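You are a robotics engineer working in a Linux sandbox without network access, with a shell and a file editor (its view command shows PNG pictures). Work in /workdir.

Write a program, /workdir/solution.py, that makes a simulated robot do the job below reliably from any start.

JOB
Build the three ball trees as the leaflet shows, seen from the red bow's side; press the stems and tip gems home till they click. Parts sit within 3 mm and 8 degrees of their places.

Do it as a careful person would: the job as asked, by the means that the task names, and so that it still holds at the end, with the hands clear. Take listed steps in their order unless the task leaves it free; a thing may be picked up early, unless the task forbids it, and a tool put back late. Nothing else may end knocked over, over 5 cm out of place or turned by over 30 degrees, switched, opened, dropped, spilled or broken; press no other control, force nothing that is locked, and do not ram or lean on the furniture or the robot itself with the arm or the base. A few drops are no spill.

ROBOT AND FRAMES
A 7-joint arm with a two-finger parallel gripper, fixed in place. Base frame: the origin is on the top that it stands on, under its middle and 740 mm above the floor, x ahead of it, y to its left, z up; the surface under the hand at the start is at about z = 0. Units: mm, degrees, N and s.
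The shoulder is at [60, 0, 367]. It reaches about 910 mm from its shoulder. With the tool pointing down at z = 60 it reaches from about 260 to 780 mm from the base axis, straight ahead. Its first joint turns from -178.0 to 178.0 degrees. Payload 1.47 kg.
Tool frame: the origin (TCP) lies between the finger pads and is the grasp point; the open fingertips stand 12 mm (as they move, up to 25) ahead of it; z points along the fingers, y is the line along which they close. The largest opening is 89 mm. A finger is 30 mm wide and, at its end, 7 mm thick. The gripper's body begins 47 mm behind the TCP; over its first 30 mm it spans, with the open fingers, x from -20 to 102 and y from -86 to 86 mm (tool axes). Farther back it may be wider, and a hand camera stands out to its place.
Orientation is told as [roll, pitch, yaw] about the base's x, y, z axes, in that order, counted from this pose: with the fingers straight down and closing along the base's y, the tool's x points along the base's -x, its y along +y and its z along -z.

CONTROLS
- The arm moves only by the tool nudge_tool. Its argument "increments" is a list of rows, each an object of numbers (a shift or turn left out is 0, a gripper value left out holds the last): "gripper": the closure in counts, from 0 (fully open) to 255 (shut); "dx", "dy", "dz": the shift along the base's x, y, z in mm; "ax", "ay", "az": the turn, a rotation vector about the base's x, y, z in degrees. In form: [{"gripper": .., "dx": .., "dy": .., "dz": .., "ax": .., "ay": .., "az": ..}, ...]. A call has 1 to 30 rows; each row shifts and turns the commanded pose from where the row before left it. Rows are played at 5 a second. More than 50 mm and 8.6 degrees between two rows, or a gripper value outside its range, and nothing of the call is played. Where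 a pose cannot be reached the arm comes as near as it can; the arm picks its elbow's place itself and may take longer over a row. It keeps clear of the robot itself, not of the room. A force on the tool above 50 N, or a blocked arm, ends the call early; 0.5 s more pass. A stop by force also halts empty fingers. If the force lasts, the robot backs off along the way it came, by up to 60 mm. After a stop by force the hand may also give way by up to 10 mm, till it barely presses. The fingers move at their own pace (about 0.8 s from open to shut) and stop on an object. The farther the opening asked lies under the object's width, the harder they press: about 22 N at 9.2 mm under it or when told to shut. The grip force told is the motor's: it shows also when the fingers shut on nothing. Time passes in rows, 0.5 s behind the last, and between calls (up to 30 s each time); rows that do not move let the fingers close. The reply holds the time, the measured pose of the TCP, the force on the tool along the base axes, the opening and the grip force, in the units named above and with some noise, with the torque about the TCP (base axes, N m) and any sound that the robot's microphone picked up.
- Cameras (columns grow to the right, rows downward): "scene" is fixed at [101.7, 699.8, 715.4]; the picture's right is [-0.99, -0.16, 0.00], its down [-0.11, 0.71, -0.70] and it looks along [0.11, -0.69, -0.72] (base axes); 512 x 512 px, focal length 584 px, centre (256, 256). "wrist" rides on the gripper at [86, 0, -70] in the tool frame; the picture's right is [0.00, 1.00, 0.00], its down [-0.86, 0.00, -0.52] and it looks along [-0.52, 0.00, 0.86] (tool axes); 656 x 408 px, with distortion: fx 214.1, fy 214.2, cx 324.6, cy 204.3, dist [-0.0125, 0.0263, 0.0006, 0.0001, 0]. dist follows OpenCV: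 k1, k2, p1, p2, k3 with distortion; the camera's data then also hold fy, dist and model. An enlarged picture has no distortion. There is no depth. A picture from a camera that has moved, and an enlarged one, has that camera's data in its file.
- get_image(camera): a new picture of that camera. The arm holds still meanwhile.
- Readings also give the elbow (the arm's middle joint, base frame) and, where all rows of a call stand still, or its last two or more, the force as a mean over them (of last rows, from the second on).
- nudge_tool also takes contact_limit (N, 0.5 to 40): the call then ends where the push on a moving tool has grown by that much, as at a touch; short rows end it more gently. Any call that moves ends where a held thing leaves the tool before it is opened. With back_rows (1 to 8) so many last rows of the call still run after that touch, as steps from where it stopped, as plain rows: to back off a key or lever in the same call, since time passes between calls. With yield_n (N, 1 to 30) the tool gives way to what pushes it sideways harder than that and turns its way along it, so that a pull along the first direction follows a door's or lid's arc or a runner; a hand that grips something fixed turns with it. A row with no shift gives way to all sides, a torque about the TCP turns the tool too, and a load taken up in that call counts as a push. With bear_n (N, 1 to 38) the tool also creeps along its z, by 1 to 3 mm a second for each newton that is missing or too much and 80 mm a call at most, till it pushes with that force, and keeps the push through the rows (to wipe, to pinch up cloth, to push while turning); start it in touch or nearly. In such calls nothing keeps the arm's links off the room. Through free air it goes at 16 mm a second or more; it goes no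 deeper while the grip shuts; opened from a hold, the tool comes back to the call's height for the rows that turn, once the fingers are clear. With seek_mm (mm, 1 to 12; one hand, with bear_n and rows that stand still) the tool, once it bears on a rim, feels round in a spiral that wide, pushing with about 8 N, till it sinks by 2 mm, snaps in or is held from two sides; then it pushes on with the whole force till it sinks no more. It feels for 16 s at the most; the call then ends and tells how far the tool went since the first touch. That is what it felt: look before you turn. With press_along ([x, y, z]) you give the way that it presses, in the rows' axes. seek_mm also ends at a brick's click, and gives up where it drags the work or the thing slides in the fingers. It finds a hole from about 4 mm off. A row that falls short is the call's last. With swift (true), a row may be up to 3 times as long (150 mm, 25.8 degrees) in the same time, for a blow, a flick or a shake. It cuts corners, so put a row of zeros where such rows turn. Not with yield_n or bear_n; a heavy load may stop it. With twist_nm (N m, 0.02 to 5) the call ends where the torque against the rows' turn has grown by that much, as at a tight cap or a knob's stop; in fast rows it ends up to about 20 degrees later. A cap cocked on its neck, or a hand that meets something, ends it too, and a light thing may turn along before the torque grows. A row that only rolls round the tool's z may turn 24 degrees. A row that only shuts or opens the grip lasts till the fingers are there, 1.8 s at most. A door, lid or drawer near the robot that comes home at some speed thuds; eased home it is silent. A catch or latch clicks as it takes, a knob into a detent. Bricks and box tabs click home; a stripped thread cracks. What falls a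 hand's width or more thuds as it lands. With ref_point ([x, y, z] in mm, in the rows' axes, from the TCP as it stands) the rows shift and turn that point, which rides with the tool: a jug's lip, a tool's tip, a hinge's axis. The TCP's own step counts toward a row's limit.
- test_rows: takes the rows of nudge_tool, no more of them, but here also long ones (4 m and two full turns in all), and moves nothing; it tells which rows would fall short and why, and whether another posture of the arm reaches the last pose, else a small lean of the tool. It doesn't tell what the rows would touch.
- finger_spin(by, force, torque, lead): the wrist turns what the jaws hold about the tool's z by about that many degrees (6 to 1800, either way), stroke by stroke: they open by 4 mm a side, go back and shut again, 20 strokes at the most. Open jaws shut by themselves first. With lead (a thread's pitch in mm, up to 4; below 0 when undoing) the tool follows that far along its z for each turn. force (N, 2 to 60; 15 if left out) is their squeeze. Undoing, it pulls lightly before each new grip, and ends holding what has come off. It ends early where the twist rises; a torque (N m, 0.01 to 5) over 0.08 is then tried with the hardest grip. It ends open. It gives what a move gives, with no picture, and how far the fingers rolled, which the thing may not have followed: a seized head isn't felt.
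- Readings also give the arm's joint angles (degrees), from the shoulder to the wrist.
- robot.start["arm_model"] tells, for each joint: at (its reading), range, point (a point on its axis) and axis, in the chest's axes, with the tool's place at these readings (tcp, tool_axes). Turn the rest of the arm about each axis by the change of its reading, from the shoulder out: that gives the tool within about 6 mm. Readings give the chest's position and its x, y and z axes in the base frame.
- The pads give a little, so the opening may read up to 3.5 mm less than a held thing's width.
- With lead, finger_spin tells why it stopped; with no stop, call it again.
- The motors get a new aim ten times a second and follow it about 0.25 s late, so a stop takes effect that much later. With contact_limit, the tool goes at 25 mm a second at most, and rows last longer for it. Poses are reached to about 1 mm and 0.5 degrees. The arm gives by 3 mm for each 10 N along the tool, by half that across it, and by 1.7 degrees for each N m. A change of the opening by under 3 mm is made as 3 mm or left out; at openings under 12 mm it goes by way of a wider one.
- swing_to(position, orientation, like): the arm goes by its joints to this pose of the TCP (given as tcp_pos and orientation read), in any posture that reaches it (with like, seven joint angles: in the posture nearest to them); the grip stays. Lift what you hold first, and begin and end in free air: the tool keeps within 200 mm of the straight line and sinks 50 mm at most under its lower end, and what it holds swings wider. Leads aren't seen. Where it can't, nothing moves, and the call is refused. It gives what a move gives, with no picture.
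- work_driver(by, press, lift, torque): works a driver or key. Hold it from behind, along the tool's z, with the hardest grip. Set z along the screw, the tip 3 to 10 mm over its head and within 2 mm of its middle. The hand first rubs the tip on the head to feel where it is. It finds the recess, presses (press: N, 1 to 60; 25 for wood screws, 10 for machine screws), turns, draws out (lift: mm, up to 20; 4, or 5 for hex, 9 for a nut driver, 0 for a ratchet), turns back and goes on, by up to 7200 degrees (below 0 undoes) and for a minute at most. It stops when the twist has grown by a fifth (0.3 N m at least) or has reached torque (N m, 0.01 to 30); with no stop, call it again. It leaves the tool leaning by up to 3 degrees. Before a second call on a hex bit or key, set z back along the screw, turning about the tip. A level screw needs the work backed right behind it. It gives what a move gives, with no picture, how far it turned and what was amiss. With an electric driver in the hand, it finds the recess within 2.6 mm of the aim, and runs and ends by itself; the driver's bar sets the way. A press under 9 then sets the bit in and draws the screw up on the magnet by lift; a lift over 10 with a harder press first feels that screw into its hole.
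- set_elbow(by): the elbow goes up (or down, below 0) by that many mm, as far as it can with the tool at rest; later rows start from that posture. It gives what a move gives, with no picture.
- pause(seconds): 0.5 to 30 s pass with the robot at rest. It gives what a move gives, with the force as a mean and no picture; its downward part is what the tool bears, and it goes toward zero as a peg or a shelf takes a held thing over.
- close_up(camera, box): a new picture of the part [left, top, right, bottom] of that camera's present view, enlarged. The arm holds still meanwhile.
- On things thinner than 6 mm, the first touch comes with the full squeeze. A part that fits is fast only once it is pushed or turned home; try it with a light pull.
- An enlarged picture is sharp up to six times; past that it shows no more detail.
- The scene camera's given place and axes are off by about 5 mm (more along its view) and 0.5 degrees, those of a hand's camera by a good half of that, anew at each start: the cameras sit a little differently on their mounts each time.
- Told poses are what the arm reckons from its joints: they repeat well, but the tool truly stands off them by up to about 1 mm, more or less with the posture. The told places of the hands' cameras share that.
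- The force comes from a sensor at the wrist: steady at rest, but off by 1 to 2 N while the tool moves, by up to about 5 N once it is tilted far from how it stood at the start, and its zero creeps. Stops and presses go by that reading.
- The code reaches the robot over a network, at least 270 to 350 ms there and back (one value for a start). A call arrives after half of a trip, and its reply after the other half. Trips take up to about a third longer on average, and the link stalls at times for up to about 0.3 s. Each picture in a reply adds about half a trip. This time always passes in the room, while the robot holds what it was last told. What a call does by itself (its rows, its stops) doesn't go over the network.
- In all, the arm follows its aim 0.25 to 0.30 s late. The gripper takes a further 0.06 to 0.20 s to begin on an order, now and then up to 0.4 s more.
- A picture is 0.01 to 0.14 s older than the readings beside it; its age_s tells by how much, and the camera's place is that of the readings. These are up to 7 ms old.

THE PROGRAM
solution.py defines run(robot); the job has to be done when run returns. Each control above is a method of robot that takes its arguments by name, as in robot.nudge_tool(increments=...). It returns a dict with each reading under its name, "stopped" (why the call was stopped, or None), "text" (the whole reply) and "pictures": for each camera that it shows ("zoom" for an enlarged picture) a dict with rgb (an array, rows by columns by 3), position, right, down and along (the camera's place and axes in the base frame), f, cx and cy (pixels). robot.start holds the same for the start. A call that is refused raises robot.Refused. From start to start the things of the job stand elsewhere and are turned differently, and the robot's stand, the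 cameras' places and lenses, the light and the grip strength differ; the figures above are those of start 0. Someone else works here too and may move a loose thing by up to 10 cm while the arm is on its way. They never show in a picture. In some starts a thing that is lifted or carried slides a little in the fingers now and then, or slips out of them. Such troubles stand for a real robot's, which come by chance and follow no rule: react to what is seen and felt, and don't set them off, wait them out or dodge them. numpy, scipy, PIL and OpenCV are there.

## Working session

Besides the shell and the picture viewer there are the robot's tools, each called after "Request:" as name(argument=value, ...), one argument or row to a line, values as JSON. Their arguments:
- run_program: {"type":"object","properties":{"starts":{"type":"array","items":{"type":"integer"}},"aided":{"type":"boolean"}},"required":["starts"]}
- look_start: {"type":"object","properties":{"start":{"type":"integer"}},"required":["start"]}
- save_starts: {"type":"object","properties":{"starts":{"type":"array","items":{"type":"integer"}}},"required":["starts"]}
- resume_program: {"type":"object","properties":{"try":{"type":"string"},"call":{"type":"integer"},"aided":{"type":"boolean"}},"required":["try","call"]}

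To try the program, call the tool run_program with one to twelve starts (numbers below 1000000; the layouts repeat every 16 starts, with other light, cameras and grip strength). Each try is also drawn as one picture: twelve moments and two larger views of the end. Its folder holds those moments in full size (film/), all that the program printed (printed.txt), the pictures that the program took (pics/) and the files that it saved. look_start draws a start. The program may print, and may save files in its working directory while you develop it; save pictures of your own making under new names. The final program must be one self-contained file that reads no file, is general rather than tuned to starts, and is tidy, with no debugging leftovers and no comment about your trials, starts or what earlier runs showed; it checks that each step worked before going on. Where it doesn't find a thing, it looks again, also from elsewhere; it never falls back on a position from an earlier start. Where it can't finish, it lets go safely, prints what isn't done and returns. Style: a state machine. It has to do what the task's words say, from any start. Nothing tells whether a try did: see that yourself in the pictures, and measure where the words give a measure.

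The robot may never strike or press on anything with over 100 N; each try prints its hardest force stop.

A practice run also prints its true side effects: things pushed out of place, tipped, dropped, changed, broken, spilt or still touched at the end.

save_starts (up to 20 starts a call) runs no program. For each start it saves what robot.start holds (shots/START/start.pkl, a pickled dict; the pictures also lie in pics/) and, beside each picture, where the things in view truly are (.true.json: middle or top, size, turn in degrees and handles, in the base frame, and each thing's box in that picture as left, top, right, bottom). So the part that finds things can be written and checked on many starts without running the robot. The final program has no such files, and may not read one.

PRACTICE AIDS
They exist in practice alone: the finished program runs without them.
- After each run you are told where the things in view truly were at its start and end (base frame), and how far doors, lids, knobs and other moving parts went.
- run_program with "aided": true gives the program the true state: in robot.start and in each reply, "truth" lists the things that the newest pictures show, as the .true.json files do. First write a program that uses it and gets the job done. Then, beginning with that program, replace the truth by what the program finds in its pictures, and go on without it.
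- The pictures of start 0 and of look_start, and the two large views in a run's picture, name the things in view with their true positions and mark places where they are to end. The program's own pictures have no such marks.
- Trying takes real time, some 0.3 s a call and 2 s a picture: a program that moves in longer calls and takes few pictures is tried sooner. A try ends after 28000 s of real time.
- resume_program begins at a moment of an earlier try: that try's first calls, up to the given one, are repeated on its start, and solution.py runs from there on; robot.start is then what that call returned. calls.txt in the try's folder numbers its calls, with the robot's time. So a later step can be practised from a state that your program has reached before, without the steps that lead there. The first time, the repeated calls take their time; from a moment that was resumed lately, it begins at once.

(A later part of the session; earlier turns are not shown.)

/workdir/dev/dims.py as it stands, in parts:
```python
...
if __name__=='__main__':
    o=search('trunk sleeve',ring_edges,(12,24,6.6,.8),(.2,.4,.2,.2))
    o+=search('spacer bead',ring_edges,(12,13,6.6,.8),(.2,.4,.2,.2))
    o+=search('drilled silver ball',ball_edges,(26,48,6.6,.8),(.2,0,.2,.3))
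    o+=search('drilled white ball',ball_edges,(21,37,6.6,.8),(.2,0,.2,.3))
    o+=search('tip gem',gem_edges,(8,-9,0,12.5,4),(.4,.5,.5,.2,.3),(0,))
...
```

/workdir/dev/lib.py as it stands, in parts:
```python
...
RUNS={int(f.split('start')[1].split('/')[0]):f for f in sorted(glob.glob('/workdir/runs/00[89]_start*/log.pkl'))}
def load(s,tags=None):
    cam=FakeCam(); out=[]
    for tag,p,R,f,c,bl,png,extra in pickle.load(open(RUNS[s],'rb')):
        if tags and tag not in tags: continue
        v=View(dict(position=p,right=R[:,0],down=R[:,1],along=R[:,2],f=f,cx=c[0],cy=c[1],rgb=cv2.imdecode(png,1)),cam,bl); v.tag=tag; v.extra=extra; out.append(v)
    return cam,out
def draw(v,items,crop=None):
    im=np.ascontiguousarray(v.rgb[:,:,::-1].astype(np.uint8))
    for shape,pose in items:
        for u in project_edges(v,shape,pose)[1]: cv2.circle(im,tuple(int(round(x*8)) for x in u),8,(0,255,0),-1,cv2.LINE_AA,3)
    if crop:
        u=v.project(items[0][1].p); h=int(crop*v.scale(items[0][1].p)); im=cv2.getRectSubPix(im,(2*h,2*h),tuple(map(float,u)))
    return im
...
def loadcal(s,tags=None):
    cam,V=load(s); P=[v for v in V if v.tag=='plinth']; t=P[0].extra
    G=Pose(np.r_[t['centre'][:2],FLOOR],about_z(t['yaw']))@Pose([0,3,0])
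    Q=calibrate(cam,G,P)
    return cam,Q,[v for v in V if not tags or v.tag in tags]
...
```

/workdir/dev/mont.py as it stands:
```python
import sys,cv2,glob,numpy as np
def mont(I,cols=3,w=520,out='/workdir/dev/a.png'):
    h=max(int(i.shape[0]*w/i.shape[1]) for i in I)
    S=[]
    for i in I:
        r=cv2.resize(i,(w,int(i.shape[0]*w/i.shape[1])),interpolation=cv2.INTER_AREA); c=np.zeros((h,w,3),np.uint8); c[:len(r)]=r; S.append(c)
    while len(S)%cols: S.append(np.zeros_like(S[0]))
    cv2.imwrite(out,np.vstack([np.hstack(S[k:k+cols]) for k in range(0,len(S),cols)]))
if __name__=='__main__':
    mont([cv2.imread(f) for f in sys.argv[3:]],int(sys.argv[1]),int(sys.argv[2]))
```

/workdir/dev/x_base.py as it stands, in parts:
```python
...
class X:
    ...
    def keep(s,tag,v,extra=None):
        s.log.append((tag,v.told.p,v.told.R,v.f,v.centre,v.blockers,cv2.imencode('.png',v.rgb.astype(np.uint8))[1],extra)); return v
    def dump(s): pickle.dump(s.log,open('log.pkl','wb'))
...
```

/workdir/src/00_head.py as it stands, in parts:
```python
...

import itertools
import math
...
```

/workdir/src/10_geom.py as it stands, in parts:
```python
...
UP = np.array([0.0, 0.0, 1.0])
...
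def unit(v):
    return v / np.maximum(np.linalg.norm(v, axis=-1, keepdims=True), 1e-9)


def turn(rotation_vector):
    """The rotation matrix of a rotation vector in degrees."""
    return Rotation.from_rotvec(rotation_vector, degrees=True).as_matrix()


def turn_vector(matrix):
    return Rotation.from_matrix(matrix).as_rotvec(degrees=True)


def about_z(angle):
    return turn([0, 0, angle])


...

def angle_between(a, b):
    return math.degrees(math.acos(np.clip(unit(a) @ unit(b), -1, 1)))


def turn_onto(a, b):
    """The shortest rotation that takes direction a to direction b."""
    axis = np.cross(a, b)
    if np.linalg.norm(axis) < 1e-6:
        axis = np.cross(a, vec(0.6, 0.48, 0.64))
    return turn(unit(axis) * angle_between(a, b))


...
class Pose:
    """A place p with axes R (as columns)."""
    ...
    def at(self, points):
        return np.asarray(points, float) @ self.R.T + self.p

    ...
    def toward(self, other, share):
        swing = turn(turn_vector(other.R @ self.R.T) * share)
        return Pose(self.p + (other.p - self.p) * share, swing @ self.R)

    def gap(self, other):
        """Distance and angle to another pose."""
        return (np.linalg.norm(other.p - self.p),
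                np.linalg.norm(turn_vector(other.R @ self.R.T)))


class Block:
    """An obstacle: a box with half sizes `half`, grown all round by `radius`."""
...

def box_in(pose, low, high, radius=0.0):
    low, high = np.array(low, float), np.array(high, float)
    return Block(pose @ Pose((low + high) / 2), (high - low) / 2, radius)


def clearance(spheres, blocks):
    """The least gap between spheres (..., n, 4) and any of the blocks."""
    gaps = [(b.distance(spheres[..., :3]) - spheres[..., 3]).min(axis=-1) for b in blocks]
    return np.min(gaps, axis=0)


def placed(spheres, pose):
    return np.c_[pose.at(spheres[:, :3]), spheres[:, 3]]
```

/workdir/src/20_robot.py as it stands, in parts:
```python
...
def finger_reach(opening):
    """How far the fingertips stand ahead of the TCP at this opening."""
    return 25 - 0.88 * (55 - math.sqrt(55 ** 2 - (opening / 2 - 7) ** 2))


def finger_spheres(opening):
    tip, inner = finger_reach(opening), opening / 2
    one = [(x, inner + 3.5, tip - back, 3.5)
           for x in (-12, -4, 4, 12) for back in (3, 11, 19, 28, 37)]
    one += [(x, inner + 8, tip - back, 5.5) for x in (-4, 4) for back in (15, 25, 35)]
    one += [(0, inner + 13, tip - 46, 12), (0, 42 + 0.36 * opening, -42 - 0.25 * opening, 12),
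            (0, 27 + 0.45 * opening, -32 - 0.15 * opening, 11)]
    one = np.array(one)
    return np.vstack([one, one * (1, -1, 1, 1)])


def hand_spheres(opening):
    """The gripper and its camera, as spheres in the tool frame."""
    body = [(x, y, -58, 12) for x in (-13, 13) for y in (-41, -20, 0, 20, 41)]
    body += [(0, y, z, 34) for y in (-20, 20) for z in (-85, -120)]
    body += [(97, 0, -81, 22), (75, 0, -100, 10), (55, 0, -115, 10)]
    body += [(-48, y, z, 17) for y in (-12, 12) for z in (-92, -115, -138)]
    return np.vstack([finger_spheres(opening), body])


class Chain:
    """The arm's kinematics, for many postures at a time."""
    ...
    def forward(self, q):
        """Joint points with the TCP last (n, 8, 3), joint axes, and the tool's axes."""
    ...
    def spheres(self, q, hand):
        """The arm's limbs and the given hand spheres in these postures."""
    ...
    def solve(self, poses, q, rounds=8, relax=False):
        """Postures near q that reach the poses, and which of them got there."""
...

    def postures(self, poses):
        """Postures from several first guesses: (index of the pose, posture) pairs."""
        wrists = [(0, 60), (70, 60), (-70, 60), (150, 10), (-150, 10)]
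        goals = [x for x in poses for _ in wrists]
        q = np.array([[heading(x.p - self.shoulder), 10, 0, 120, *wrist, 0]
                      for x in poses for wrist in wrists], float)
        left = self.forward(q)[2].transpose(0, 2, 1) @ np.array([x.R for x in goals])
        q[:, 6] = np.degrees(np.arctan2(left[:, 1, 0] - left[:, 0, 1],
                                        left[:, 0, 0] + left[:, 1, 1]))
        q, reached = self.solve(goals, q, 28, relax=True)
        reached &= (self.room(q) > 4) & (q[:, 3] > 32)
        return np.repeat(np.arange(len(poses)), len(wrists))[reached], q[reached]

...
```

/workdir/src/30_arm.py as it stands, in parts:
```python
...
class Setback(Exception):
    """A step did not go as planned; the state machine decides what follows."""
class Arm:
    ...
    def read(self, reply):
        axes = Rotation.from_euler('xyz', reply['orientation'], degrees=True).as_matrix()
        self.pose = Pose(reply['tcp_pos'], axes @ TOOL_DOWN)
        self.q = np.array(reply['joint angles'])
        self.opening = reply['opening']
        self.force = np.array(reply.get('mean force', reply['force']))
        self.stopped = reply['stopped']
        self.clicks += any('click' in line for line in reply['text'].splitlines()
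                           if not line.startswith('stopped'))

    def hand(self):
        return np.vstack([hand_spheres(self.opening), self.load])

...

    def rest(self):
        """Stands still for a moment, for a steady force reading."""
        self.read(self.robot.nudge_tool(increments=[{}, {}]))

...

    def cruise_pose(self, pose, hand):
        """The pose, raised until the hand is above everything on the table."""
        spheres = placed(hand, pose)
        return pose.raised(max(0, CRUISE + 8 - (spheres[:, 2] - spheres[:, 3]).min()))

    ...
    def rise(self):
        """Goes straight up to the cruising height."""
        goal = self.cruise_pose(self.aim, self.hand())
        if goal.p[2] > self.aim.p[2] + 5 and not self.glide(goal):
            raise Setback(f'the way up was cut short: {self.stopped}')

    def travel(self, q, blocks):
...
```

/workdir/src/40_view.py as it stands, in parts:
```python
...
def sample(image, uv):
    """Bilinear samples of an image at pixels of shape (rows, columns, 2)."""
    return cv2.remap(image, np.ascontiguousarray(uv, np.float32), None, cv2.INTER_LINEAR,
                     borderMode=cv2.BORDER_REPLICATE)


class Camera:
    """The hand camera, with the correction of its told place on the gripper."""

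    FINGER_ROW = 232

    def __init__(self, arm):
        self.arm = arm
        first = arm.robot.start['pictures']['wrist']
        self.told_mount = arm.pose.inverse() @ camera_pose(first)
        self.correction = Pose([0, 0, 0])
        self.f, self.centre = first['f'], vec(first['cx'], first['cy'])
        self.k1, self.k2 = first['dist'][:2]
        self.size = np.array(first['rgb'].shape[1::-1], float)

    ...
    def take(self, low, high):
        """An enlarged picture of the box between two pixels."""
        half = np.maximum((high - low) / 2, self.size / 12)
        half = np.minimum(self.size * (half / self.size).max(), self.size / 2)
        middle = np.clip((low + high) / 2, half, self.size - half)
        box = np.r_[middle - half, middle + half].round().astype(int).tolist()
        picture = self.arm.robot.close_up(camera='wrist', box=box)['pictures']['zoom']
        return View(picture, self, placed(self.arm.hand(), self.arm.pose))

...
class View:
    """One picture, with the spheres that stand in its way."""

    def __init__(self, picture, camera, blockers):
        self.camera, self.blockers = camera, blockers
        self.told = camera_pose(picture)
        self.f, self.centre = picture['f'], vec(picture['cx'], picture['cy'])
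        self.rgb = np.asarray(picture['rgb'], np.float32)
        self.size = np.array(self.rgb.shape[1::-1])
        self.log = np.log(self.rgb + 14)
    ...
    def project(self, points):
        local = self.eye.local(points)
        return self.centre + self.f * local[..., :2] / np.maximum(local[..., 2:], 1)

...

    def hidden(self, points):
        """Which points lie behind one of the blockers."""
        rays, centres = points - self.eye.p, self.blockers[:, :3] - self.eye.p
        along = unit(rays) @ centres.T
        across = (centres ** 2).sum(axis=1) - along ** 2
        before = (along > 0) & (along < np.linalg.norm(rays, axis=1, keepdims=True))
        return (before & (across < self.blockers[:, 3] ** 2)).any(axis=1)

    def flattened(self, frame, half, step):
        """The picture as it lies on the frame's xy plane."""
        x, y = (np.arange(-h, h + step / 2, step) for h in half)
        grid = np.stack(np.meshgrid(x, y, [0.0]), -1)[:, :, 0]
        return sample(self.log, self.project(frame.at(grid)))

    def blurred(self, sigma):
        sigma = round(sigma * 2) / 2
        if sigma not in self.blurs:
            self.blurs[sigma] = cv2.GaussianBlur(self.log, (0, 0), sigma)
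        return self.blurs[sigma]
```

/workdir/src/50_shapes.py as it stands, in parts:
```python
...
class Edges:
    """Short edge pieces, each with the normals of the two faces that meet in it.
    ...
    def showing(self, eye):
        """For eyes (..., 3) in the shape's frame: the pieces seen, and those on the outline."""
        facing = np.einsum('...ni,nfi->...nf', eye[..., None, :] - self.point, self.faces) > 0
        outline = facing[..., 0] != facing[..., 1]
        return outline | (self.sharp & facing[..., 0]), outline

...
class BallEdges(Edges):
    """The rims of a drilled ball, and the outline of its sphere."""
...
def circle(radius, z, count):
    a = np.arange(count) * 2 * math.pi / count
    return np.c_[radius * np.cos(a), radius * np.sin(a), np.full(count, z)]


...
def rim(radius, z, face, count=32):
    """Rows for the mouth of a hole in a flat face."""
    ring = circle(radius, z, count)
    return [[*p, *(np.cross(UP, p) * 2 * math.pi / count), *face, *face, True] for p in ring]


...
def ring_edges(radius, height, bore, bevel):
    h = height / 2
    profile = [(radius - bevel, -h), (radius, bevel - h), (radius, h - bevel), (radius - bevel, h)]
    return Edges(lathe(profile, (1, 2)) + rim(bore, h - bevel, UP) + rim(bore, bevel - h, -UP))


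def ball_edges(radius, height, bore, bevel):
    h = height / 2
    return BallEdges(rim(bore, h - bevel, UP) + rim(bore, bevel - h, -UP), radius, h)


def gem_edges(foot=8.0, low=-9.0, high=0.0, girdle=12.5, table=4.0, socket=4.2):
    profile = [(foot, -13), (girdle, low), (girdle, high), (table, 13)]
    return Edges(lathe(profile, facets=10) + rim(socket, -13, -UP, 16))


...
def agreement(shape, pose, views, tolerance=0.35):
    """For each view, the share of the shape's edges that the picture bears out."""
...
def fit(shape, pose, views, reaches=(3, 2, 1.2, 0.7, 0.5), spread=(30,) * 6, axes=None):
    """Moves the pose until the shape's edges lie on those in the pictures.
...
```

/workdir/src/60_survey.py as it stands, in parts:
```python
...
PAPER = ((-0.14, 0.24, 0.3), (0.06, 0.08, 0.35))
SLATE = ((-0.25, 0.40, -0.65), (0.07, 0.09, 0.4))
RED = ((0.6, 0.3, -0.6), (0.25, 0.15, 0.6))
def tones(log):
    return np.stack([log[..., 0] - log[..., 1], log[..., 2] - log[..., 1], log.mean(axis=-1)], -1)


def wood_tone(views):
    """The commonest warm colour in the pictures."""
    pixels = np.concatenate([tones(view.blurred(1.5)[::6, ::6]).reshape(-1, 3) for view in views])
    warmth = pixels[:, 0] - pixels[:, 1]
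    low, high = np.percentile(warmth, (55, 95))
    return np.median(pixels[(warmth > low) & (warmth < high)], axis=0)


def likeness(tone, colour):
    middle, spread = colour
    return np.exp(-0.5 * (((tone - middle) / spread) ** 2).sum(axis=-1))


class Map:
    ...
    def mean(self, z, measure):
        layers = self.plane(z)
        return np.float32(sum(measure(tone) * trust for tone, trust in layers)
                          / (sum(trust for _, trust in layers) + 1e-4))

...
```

View /workdir/dev/a.png

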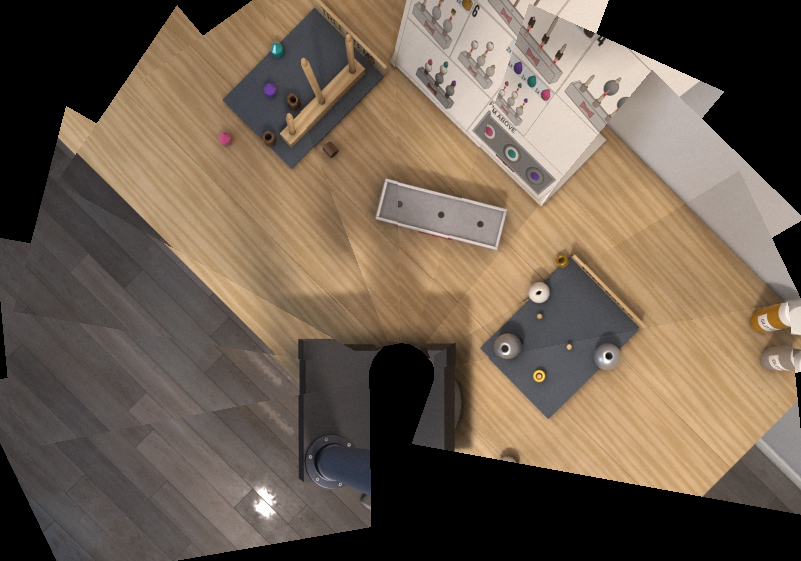

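```bash
cd /workdir
python3 - <<'E'
s=open('src/60_survey.py').read()
s=s.replace("SLATE = ((-0.25, 0.40, -0.65), (0.07, 0.09, 0.4))","SLATE = ((-0.21, 0.35, -0.6), (0.06, 0.08, 0.35))")
open('src/60_survey.py','w').write(s)
E
cat > src/70_parts.py <<'E'
# --------------------------------------------------------------------------
# The kinds of part, and how each lies
# --------------------------------------------------------------------------

def directions(step, half=False):
    """Evenly spread unit vectors about `step` degrees apart."""
    count = round(41253 / step ** 2)
    z = 1 - 2 * (np.arange(count) + 0.5) / count
    a = np.arange(count) * math.pi * (3 - math.sqrt(5))
    spread = np.c_[np.sqrt(1 - z * z) * np.cos(a), np.sqrt(1 - z * z) * np.sin(a), z]
    return spread[z > 0] if half else spread


def axes_along(axes):
    """Rotation matrices that take z to each of the unit vectors."""
    return turn(unit(np.cross(UP, axes)) * np.degrees(np.arccos(axes[:, 2:])))


def blob_pattern(radius, step):
    """Weights that compare a disc with the ring around it."""
    cells = int((radius + 10) / step) + 1
    away = np.hypot(*np.mgrid[-cells:cells + 1, -cells:cells + 1]) * step
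    inner, outer = away < radius, (away > radius + 3) & (away < radius + 10)
    return np.float32(inner / inner.sum() - outer / outer.sum())


def meeting_point(views, pixels, guess, spread):
    """The point nearest to the pixels' rays, drawn a little toward the guess."""
    H = np.diag(1 / np.array(spread, float) ** 2)
    g = H @ guess
    for view, uv in zip(views, pixels):
        ray = unit(view.eye.R @ np.r_[(uv - view.centre) / view.f, 1])
        across = np.eye(3) - np.outer(ray, ray)
        H, g = H + across, g + across @ view.eye.p
    return np.linalg.solve(H, g)


class Kind:
    """A part with a hole along its z; sizes in mm, the origin in its middle."""

    spins, reversible, clicks = (0,), True, False

    def __init__(self, name, radius, height, colour, shape):
        self.name, self.radius, self.height = name, radius, height
        self.colour, self.shape = colour, shape

    def blob(self, view, wood, near, reach):
        """The pixel within `reach` mm of a point where the part's colour stands out most."""
        facing = Pose(near, turn_onto(UP, unit(view.eye.p - near)))
        half = round(reach + self.radius + 10)
        share = likeness(tones(view.flattened(facing, (half, half), 1)) - wood, self.colour)
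        score = cv2.matchTemplate(np.float32(share), blob_pattern(self.radius, 1), cv2.TM_CCORR)
        cell = np.array(np.unravel_index(score.argmax(), score.shape))[::-1]
        return view.project(facing.at([*(cell - (len(score) - 1) / 2), 0])), score.max()

    def middle(self, views, wood, near, reach):
        pixels = [self.blob(view, wood, near, reach)[0] for view in views]
        return meeting_point(views, pixels, near, (50, 50, 6))

    def guesses(self, views, middle):
        """The likeliest ways for the part to lie, by how its edges fall on the pictures'."""
        tilts = axes_along(directions(11, self.reversible))
        turns = np.concatenate([tilts @ about_z(spin) for spin in self.spins])
        scores = sum(edge_scores(view, self.shape, middle, turns) for view in views)
        chosen = []
        for k in np.argsort(-scores):
            if sum(angle_between(turns[k][:, 2], R[:, 2]) < 20 for R in chosen) < len(self.spins[:2]):
                chosen.append(turns[k])
                if len(chosen) == 4 * len(self.spins[:2]):
                    break
        return [Pose(middle, R) for R in chosen]

    def support(self, pose, views):
        return agreement(self.shape, pose, views).mean()

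    def askew(self, a, b):
        angle = angle_between(a.axis, b.axis)
        return min(angle, 180 - angle) if self.reversible else angle

    def locate(self, views, wood, near, reach):
        """The part's pose, how well the pictures bear it out, and its lead over any other."""
        middle = self.middle(views, wood, near, reach)
        poses = [fit(self.shape, guess, views) for guess in self.guesses(views, middle)]
        ranked = sorted(((self.support(pose, views), k) for k, pose in enumerate(poses)), reverse=True)
        support, best = ranked[0][0], poses[ranked[0][1]]
        rivals = [other for other, k in ranked if self.askew(best, poses[k]) > 8]
        return best, support, support - max(rivals, default=0)


def edge_scores(view, shape, middle, turns):
    """For each way of turning a shape about a point, how much edge the picture has under it."""
    facing = Pose(middle, turn_onto(UP, unit(view.eye.p - middle)))
    step, half, bins = 0.5, 24, 12
    flat = cv2.GaussianBlur(view.flattened(facing, (half, half), step / 2), (0, 0), 1.6)[::2, ::2]
    dy, dx = np.gradient(flat, axis=(0, 1))
    layers = []
    for a in np.arange(bins) * math.pi / bins:
        across, along = (np.linalg.norm(dx * math.cos(b) + dy * math.sin(b), axis=2)
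                         for b in (a + math.pi / 2, a))
        clear = np.maximum(across - 1.5 * along, 0)
        layers.append(cv2.GaussianBlur(clear / (clear + 0.02), (0, 0), 1.6))
    local = facing.R.T @ turns
    eye = facing.local(view.eye.p)
    which, piece = np.nonzero(shape.showing(eye @ local)[0])
    points = np.einsum('nij,nj->ni', local[which], shape.point[piece])
    tangents = np.einsum('nij,nj->ni', local[which, :2], shape.tangent[piece])
    cells = ((points[:, :2] / (1 - points[:, 2:] / eye[2]) + half) / step).round().astype(int)
    layer = (np.arctan2(tangents[:, 1], tangents[:, 0]) * bins / math.pi).round().astype(int) % bins
    lengths = np.linalg.norm(tangents, axis=1)
    width = len(flat)
    layers, index = np.ravel(layers), (layer * width + cells[:, 1]) * width + cells[:, 0]
    sums = [np.bincount(which, layers[index + row * width + column] * lengths, len(turns))
            for row in (-4, -2, 0, 2, 4) for column in (-4, -2, 0, 2, 4)]
    return np.max(sums, axis=0) / np.bincount(which, lengths, len(turns))


class Ring(Kind):
    def __init__(self, name, height, colour):
        super().__init__(name, 12, height, colour, ring_edges(12, height, 6.6, 0.8))


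class Gem(Kind):
    spins, reversible, clicks = (0, 12, 24), False, True

    def __init__(self, name, colour):
        super().__init__(name, 12, 26, colour, gem_edges())


class Ball(Kind):
    def __init__(self, name, radius, height, colour):
        super().__init__(name, radius, height, colour, ball_edges(radius, height, 6.6, 0.8))
        self.sphere = BallEdges(rim(1, 0, UP, 1), radius, radius)
        self.mouths = Edges(rim(6.6, height / 2 - 0.8, UP) + rim(6.6, 0.8 - height / 2, -UP))

    def middle(self, views, wood, near, reach):
        rough = Pose(super().middle(views, wood, near, reach))
        return fit(self.sphere, rough, views, (6, 4, 3, 2, 1.2, 0.7), (9, 9, 9, 1, 1, 1)).p

    def guesses(self, views, middle):
        """Where the ball shows a dark spot of the bore's size."""
        turns = axes_along(directions(4, True))
        spots = [circle(r, self.height / 2 - 0.5, 12) for r in (3, 5.5, 8, 9)]
        scores = np.zeros(len(turns))
        for view, side in itertools.product(views, (1, -1)):
            points = middle + side * np.vstack(spots) @ turns.transpose(0, 2, 1)
            light = sample(view.blurred(1.5), view.project(points)).mean(axis=2)
            facing = (side * turns[:, :, 2] * unit(view.eye.p - points.mean(axis=1))).sum(axis=1)
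            darker = np.percentile(light[:, 24:], 25, axis=1) - np.percentile(light[:, :24], 75, axis=1)
            scores += np.clip(darker, -0.15, 0.3) * np.clip(3 * facing - 0.5, 0, 1)
        chosen = []
        for k in np.argsort(-scores)[:200]:
            if len(chosen) < 3 and all(abs(turns[k][:, 2] @ R[:, 2]) < 0.96 for R in chosen):
                chosen.append(turns[k])
        return [Pose(middle, R) for R in chosen]

    def support(self, pose, views):
        return min(super().support(pose, views), agreement(self.mouths, pose, views).max())


SLEEVE = Ring('trunk sleeve', 24, ((0.10, 0.08, -0.8), (0.06, 0.07, 0.4)))
BEAD = Ring('spacer bead', 13, ((0.06, -0.45, -0.3), (0.1, 0.18, 0.6)))
SILVER = Ball('silver ball', 26, 48, ((-0.14, 0.26, -0.1), (0.06, 0.08, 0.35)))
WHITE = Ball('white ball', 21, 37, ((-0.14, 0.24, 0.3), (0.06, 0.08, 0.3)))
PINK = Gem('pink gem', ((0.54, 0.58, -0.2), (0.2, 0.18, 0.6)))
TEAL = Gem('teal gem', ((-1.0, 0.25, -0.5), (0.35, 0.18, 0.6)))
PURPLE = Gem('purple gem', ((0.19, 0.9, -0.4), (0.13, 0.25, 0.6)))


E
sed -i 's/def gem_edges(foot=8.0, low=-9.0, high=0.0, girdle=12.5/def gem_edges(foot=9.0, low=-8.0, high=2.0, girdle=12.6/' src/50_shapes.py
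cd dev; cat > loc.py <<'E'
from lib import *
import sys
def kind_of(t,vs,wood):
    n=t['name']
    for k in (SLEEVE,BEAD,SILVER,WHITE):
        if k.name in n: return k
    return max((PINK,TEAL,PURPLE),key=lambda k:k.blob(vs[0],wood,np.array(t['centre']),5)[1])
def instances(S=RUNS):
    for s in S:
        cam,Q,V=loadcal(s); wood=wood_tone([v for v in V if v.tag=='survey']); g={}
        for v in V:
            if v.tag=='part': g.setdefault((v.extra['name'],tuple(v.extra['centre'])),[]).append(v)
        for vs in g.values():
            if len(vs)==2: yield s,vs[0].extra,vs,wood,kind_of(vs[0].extra,vs,wood)
if __name__=='__main__':
    rng=np.random.default_rng(0); st={}; ims=[]; t0=time.time(); keep=[]
    for s,t,vs,wood,k in instances():
        if len(sys.argv)>1 and not any(a in k.name for a in sys.argv[1:]): continue
        p,sup,lead=k.locate(vs,wood,t['centre']+rng.normal(0,4,3),14)
        tilt=angle_between(p.axis,UP); tt=t['tilt']
        if k.reversible: tilt,tt=min(tilt,180-tilt),min(tt,180-tt)
        d=np.linalg.norm(p.p-t['centre']-UP); bad=d>2.5 or abs(tilt-tt)>4
        st.setdefault(k.name.split()[1],[]).append((sup,lead,d,abs(tilt-tt))); keep.append((s,tuple(t['centre']),p.p,p.R))
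        if bad or sup<.5 or lead<.1:
            print(s,k.name,t['centre'],'tilt',tt,round(tilt),'d',round(d,1),'sup',round(sup,2),'lead',round(lead,2),'BAD'*int(bad))
            ims+=[cv2.resize(draw(v,[(k.shape,p)],k.radius+8),(200,200)) for v in vs]
    for n,a in st.items(): print(n,len(a),np.percentile(a,(5,50,95),axis=0).T.tolist().__repr__()[:0],np.percentile(a,(5,50,95),axis=0).T.ravel())
    print(time.time()-t0); pickle.dump(keep,open('loc.pkl','wb'))
    if ims: mont(ims[:32],8,190)
E
python3 loc.py
```

```text
0 trunk sleeve [154.0, 224.0, 12.0] tilt 90 75 d 5.1 sup 0.39 lead 0.01 BAD
1 trunk sleeve [281.0, 393.0, 20.0] tilt 0 0 d 5.1 sup 0.53 lead 0.09 BAD
10 trunk sleeve [49.0, 457.0, 12.0] tilt 0 28 d 6.9 sup 0.42 lead 0.01 BAD
11 purple gem [466.0, 178.0, 11.0] tilt 127 127 d 1.0 sup 0.57 lead 0.03 
14 trunk sleeve [347.0, 604.0, 16.0] tilt 26 21 d 2.1 sup 0.56 lead 0.19 BAD
15 trunk sleeve [605.0, 211.0, 20.0] tilt 0 13 d 5.0 sup 0.44 lead 0.01 BAD
2 trunk sleeve [403.0, 495.0, 20.0] tilt 0 29 d 7.5 sup 0.42 lead 0.03 BAD
2 trunk sleeve [360.0, 571.0, 20.0] tilt 0 8 d 3.2 sup 0.48 lead 0.06 BAD
2 trunk sleeve [213.0, 577.0, 20.0] tilt 0 6 d 2.3 sup 0.55 lead 0.11 BAD
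3 trunk sleeve [433.0, 491.0, 20.0] tilt 0 30 d 8.6 sup 0.44 lead 0.04 BAD
4 trunk sleeve [391.0, 342.0, 20.0] tilt 0 5 d 6.4 sup 0.43 lead 0.08 BAD
4 trunk sleeve [417.0, 430.0, 20.0] tilt 0 6 d 6.9 sup 0.41 lead 0.01 BAD
4 trunk sleeve [202.0, 465.0, 20.0] tilt 0 0 d 4.2 sup 0.55 lead 0.16 BAD
6 teal gem [300.0, 676.0, 11.0] tilt 128 129 d 1.9 sup 0.59 lead 0.02 
7 trunk sleeve [275.0, 484.0, 20.0] tilt 0 1 d 6.6 sup 0.51 lead 0.12 BAD
8 trunk sleeve [287.0, 522.0, 20.0] tilt 0 13 d 4.7 sup 0.46 lead 0.03 BAD
ball 47  [0.71 0.86 0.97 0.47 0.65 0.78 0.58 1.22 1.82 0.07 0.18 1.21]
bead 24  [0.78 0.88 0.93 0.22 0.45 0.86 0.56 1.11 2.01 0.05 0.3  0.83]
gem 36  [0.59 0.72 0.78 0.12 0.2  0.37 0.58 1.2  1.97 0.08 0.24 0.74]
sleeve 36  [ 0.42  0.71  0.94  0.01  0.3   0.53  0.54  1.95  7.05  0.06  0.34 28.49]
30.115742921829224
```

```bash
cd /workdir/dev; cat > t.py <<'E'
from loc import *
import matplotlib; matplotlib.use('Agg'); import matplotlib.pyplot as plt
A=[];Bk=[]
for s,t,vs,wood,k in instances():
    if k is not SLEEVE: continue
    c=np.array(t['centre'])+UP
    for v in vs:
        F=Pose(c,turn_onto(UP,unit(v.eye.p-c))); f=tones(cv2.GaussianBlur(v.flattened(F,(30,30),.5),(0,0),1)[::4,::4])-wood
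        d=np.hypot(*np.mgrid[-30:31:2,-30:31:2]); A.append(f[d<10]); Bk.append(f[d>20][::4])
A=np.vstack(A);Bk=np.vstack(Bk)
fig,ax=plt.subplots(1,2,figsize=(11,4))
for i in (0,1):
    ax[i].plot(Bk[:,2],Bk[:,i],'c.',ms=1); ax[i].plot(A[:,2],A[:,i],'r.',ms=1); ax[i].set_ylim(-.35,.45); ax[i].grid()
plt.tight_layout(); plt.savefig('a.png',dpi=90)
E
python3 t.py
```

```text
Traceback (most recent call last):
  File "/workdir/dev/t.py", line 2, in <module>
    import matplotlib; matplotlib.use('Agg'); import matplotlib.pyplot as plt
    ^^^^^^^^^^^^^^^^^
ModuleNotFoundError: No module named 'matplotlib'
```

View /workdir/dev/a.png

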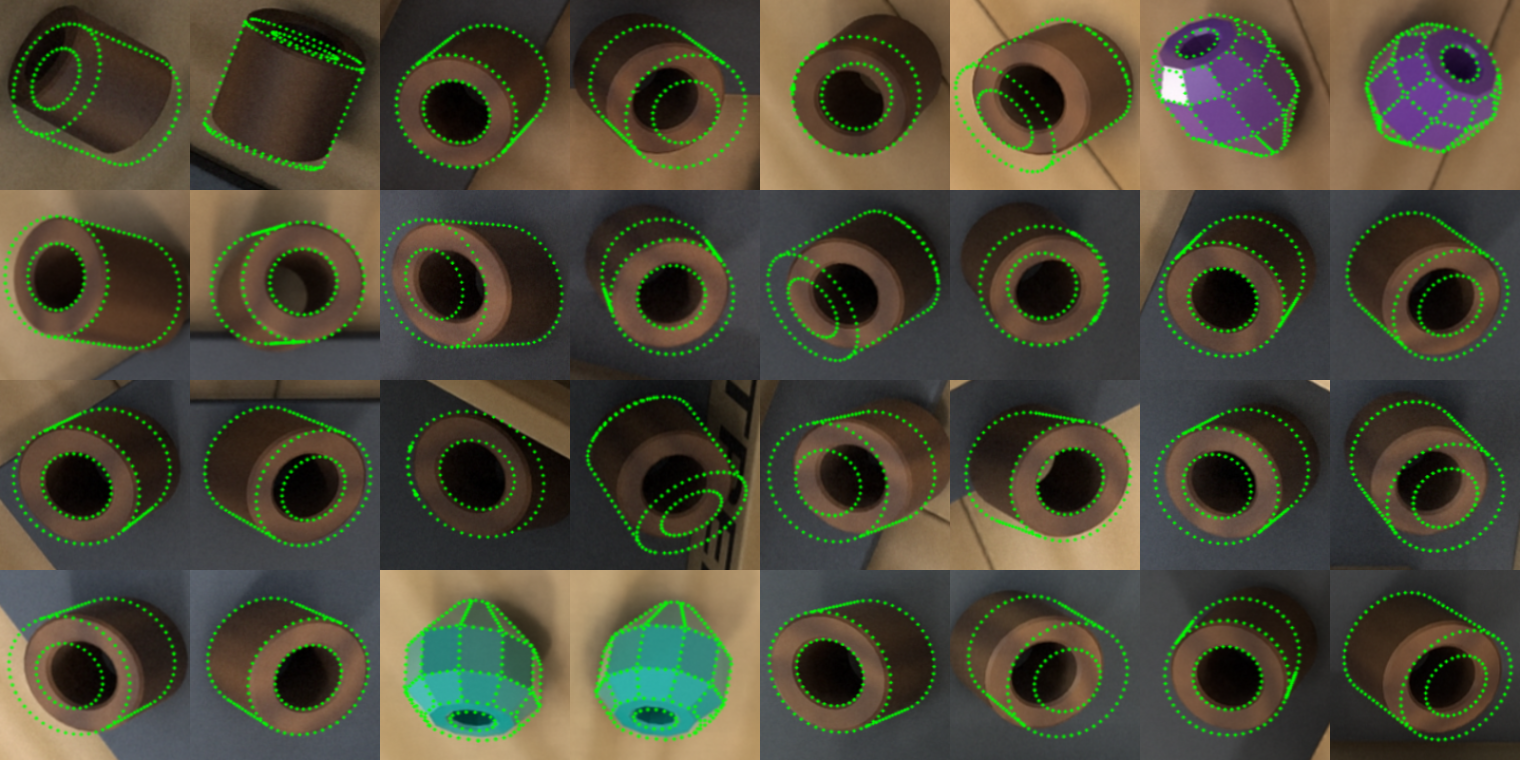

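```bash
cd /workdir/dev; sed -i '/matplotlib/d;/^fig/,$d' t.py; cat >> t.py <<'E'
for lo in np.arange(-2.2,0,.3):
    a=A[(A[:,2]>lo)&(A[:,2]<lo+.3)]; b=Bk[(Bk[:,2]>lo)&(Bk[:,2]<lo+.3)&(Bk[:,0]>-.08)]
    print(round(lo,1),len(a),np.percentile(a[:,:2],(10,50,90),axis=0).T.ravel() if len(a) else '','| wood',len(b),np.percentile(b[:,:2],(10,50,90),axis=0).T.ravel() if len(b) else '')
E
python3 t.py
```

```text
-2.2 631 [-0.07  0.03  0.1   0.12  0.2   0.26] | wood 0 
-1.9 521 [-0.05  0.05  0.11  0.07  0.14  0.23] | wood 0 
-1.6 297 [0.   0.07 0.12 0.04 0.1  0.17] | wood 11 [-0.06 -0.04  0.04  0.07  0.13  0.16]
-1.3 614 [ 0.04  0.1   0.14 -0.    0.06  0.13] | wood 60 [-0.07 -0.04 -0.01  0.03  0.09  0.14]
-1.0 891 [ 0.05  0.1   0.14 -0.02  0.06  0.13] | wood 207 [-0.07 -0.01  0.03 -0.02  0.05  0.12]
-0.7 1659 [0.05 0.08 0.12 0.03 0.09 0.14] | wood 654 [-0.04  0.    0.03 -0.02  0.02  0.07]
-0.4 242 [0.07 0.09 0.12 0.03 0.07 0.11] | wood 3034 [-0.03  0.    0.03 -0.03  0.01  0.06]
-0.1 0  | wood 2918 [-0.04 -0.01  0.01 -0.02  0.02  0.06]
```

```bash
cd /workdir; python3 - <<'E'
s=open('src/70_parts.py').read()
s=s.replace("((0.10, 0.08, -0.8), (0.06, 0.07, 0.4))","((0.085, 0.1, -1.15), (0.055, 0.08, 0.75))")
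s=s.replace('''        scores = sum(edge_scores(view, self.shape, middle, turns) for view in views)
        chosen = []
        for k in np.argsort(-scores):
            if sum(angle_between(turns[k][:, 2], R[:, 2]) < 20 for R in chosen) < len(self.spins[:2]):
                chosen.append(turns[k])
                if len(chosen) == 4 * len(self.spins[:2]):
                    break
        return [Pose(middle, R) for R in chosen]
''','''        scores, pixels = zip(*(edge_scores(view, self.shape, middle, turns) for view in views))
        chosen, alike = [], min(2, len(self.spins))
        for k in np.argsort(-sum(scores)):
            pose = Pose(meeting_point(views, [uv[k] for uv in pixels], middle, (9, 9, 9)), turns[k])
            if sum(self.askew(pose, other) < 20 for other in chosen) < alike:
                chosen.append(pose)
                if len(chosen) == 4 * alike:
                    break
        return chosen
''')
s=s.replace('''    """For each way of turning a shape about a point, how much edge the picture has under it."""''','''    """For each way of turning a shape near a point: how well it fits at best, and at which pixel."""''')
s=s.replace("step, half, bins = 0.5, 24, 12","step, half, bins = 0.5, 26, 12")
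s=s.replace('''    sums = [np.bincount(which, layers[index + row * width + column] * lengths, len(turns))
            for row in (-4, -2, 0, 2, 4) for column in (-4, -2, 0, 2, 4)]
    return np.max(sums, axis=0) / np.bincount(which, lengths, len(turns))
''','''    shifts = np.array([(x, y, 0) for x in range(-8, 9, 2) for y in range(-8, 9, 2) if x * x + y * y < 70])
    sums = np.array([np.bincount(which, layers[index + y * width + x] * lengths, len(turns))
                     for x, y, _ in shifts])
    return (sums.max(axis=0) / np.bincount(which, lengths, len(turns)),
            view.project(facing.at(shifts[sums.argmax(axis=0)] * step)))
''')
open('src/70_parts.py','w').write(s)
E
cd dev; python3 loc.py sleeve gem bead; cat > t.py <<'E'
from loc import *
K={(s,c):Pose(p,R) for s,c,p,R in pickle.load(open('loc.pkl','rb'))}
I=[(K[s,tuple(t['centre'])],vs) for s,t,vs,wood,k in instances() if isinstance(k,Gem) and t['tilt']>20]; print(len(I))
def score(x):
    sh=gem_edges(*x); return np.mean([agreement(sh,fit(sh,p,vs,(.8,.5)),vs,.25).mean() for p,vs in I])
x=np.array([9,-8,2,12.6,4,4.2]); best=score(x)
for sc in (2,1,1,.5):
    for k in range(6):
        for sg in (1,-1):
            while True:
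                y=x.copy(); y[k]+=sg*.2*sc; b=score(y)
                if b>best+1e-4: best,x=b,y
                else: break
print(x,best)
E
python3 t.py
```

```text
10 trunk sleeve [211.0, 411.0, 12.0] tilt 90 87 d 4.7 sup 0.48 lead 0.12 BAD
11 purple gem [466.0, 178.0, 11.0] tilt 127 127 d 0.9 sup 0.57 lead 0.02 
6 teal gem [300.0, 676.0, 11.0] tilt 128 127 d 1.6 sup 0.63 lead 0.07 
bead 24  [0.78 0.88 0.93 0.23 0.43 0.91 0.57 1.1  1.99 0.04 0.24 0.78]
gem 36  [0.62 0.72 0.78 0.1  0.16 0.2  0.58 1.2  1.9  0.08 0.23 0.77]
sleeve 36  [0.68 0.86 0.94 0.16 0.38 0.5  0.6  1.23 2.08 0.06 0.23 1.54]
29.693753957748413
4
[ 7.8 -8.   2.  12.5  4.1  4.8] 0.6680575178816275
```

```bash
cd /workdir
python3 - <<'E'
def sub(f,a,b,n=1):
    s=open(f).read(); assert a in s,(f,a); open(f,'w').write(s.replace(a,b,n))
sub('src/50_shapes.py','foot=9.0, low=-8.0, high=2.0, girdle=12.6, table=4.0, socket=4.2','foot=7.8, low=-8.0, high=2.0, girdle=12.5, table=4.1, socket=4.7')
sub('src/10_geom.py','''

def box_in(''','''
    def hides(self, eye, points):
        start = self.pose.local(eye)
        rays = self.pose.local(points) - start + 1e-9
        if not self.half.any():
            share = np.clip(-(rays @ start) / (rays ** 2).sum(axis=-1), 0, 1)
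            return np.linalg.norm(start + share[..., None] * rays, axis=-1) < self.radius
        ends = [(side * (self.half + self.radius) - start) / rays for side in (1, -1)]
        enter, leave = np.minimum(*ends).max(axis=-1), np.maximum(*ends).min(axis=-1)
        return (enter < leave) & (enter < 1) & (leave > 0)


def box_in(''')
sub('src/10_geom.py','''    return np.min(gaps, axis=0)
''','''    return np.min(gaps + [np.full(spheres.shape[:-2], 1000.0)], axis=0)


def near(blocks, points, reach):
    return [b for b in blocks if b.distance(np.asarray(points)).min() < reach]
''')
sub('src/10_geom.py','''def angle_between(a, b):
    return math.degrees(math.acos(np.clip(unit(a) @ unit(b), -1, 1)))
''','''def angle_between(a, b):
    return np.degrees(np.arccos(np.clip((unit(a) * unit(b)).sum(axis=-1), -1, 1)))
''')
sub('src/20_robot.py','''    one += [(x, inner + 8''','''    one += [(x, inner + y, tip, 0) for x in (-15, 15) for y in (0, 7)]
    one += [(x, inner + 8''')
sub('src/20_robot.py','''def hand_spheres(''','''def finger_blocks(tool, opening):
    """The fingers as they stand in a camera's way."""
    tip, inner = finger_reach(opening), opening / 2
    sizes = [(30, 7, 42, 0), (22, 14, 70, 8)]
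    return [Block(tool @ Pose([0, side * (inner + y / 2), tip - back - z / 2]),
                  (x / 2, y / 2, z / 2), 0.6) for x, y, z, back in sizes for side in (1, -1)]


def hand_spheres(''')
sub('src/20_robot.py','''    def postures(self, poses):''','''    def postures(self, poses, flipped=True):''')
sub('src/20_robot.py','''(-150, 10)]
''','''(-150, 10)][:5 if flipped else 3]
''')
s=open('src/40_view.py').read()
a=s.index('    def hidden('); b=s.index('    def flattened(')
s=s[:a]+'''    def hidden(self, points):
        eye = self.eye.p
        return np.any([block.hides(eye, points) for block in self.blockers]
                      + [np.zeros(points.shape[:-1], bool)], axis=0)

    def behind(self, blocks, point, radius):
        """The same picture, minding those blocks that may hide a thing at the point."""
        other = copy.copy(self)
        other.blockers = self.blockers + near(blocks, np.linspace(point, self.eye.p, 30), radius + 5)
        return other

'''+s[b:]
s=s.replace("placed(self.arm.hand(), self.arm.pose))","finger_blocks(self.arm.pose, self.arm.opening))").replace("with the spheres that stand","with the blocks that stand").replace("    FINGER_ROW = 232\n\n","")
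open('src/40_view.py','w').write(s)
sub('src/00_head.py','import itertools','import copy\nimport itertools')
sub('dev/lib.py',"cam,bl); v.tag","cam,[]); v.tag")

s=open('src/30_arm.py').read()
a=s.index("        self.force = "); b=s.index('    def hand(')
s=s[:a]+'''        self.force = np.array(reply['force'])
        self.stopped = reply['stopped']
        self.clicks += any(sound in str(reply.get('heard')) for sound in ('snap', 'click'))

'''+s[b:]
a=s.index("    def rest("); b=s.index('    def cruise_pose(')
s=s[:a]+'''    def command(self, goal, step=40.0, **options):
        """Sends the aim straight to the goal; False if the move was stopped."""
        start = self.aim
        distance, angle = start.gap(goal)
        count = 1 + int(max(distance / step, angle / 7))
        if count > 30:
            return (self.command(start.toward(goal, 0.5), step, **options)
                    and self.command(goal, step, **options))
        change = np.r_[goal.p - start.p, turn_vector(goal.R @ start.R.T)] / count
        row = dict(zip(('dx', 'dy', 'dz', 'ax', 'ay', 'az'), change.tolist()))
        self.read(self.robot.nudge_tool(increments=[row] * count, **options))
        self.aim = goal
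        if self.stopped and distance > 0.1:
            share = (self.pose.p - start.p) @ (goal.p - start.p) / distance ** 2
            self.aim = start.toward(goal, share)
        return not self.stopped

    def glide(self, goal, step=40.0):
        """Moves straight through free air."""
        for _ in range(2):
            if not self.command(goal, step):
                self.aim = self.pose
                raise Setback(f'a move was stopped: {self.stopped}')
            off, askew = goal.gap(self.pose)
            if off < 2 and askew < 1.2:
                return
            self.aim = self.pose
        if off > 5 or askew > 3:
            raise Setback('a move fell short')

    def feel(self, goal, limit, step=5.0):
        """Moves slowly and stops at a touch of `limit` newtons; True if it stopped."""
        return not self.command(goal, step, contact_limit=limit)

'''+s[b:]
s=s.replace('''        if goal.p[2] > self.aim.p[2] + 5 and not self.glide(goal):
            raise Setback(f'the way up was cut short: {self.stopped}')
''','''        if goal.p[2] > self.aim.p[2] + 5:
            self.glide(goal)
''')
open('src/30_arm.py','w').write(s)
E
cd dev; python3 - <<'E'
from lib import *
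st=start(0); ch=Chain(st)
pts,ax,R=ch.forward(np.array([st['joint angles']])); T=Pose(pts[0,7],R[0]); print(T.local(pts[0]))
E
```

```text
[[ 390.69  107.83  -68.95]
 [ 390.69  107.83  -68.95]
 [ 332.51  337.1  -241.93]
 [ 286.85  315.17 -255.55]
 [  42.73   62.91 -246.81]
 [  42.73   62.91 -246.81]
 [   0.05    0.04 -149.8 ]
 [   0.      0.      0.  ]]
```

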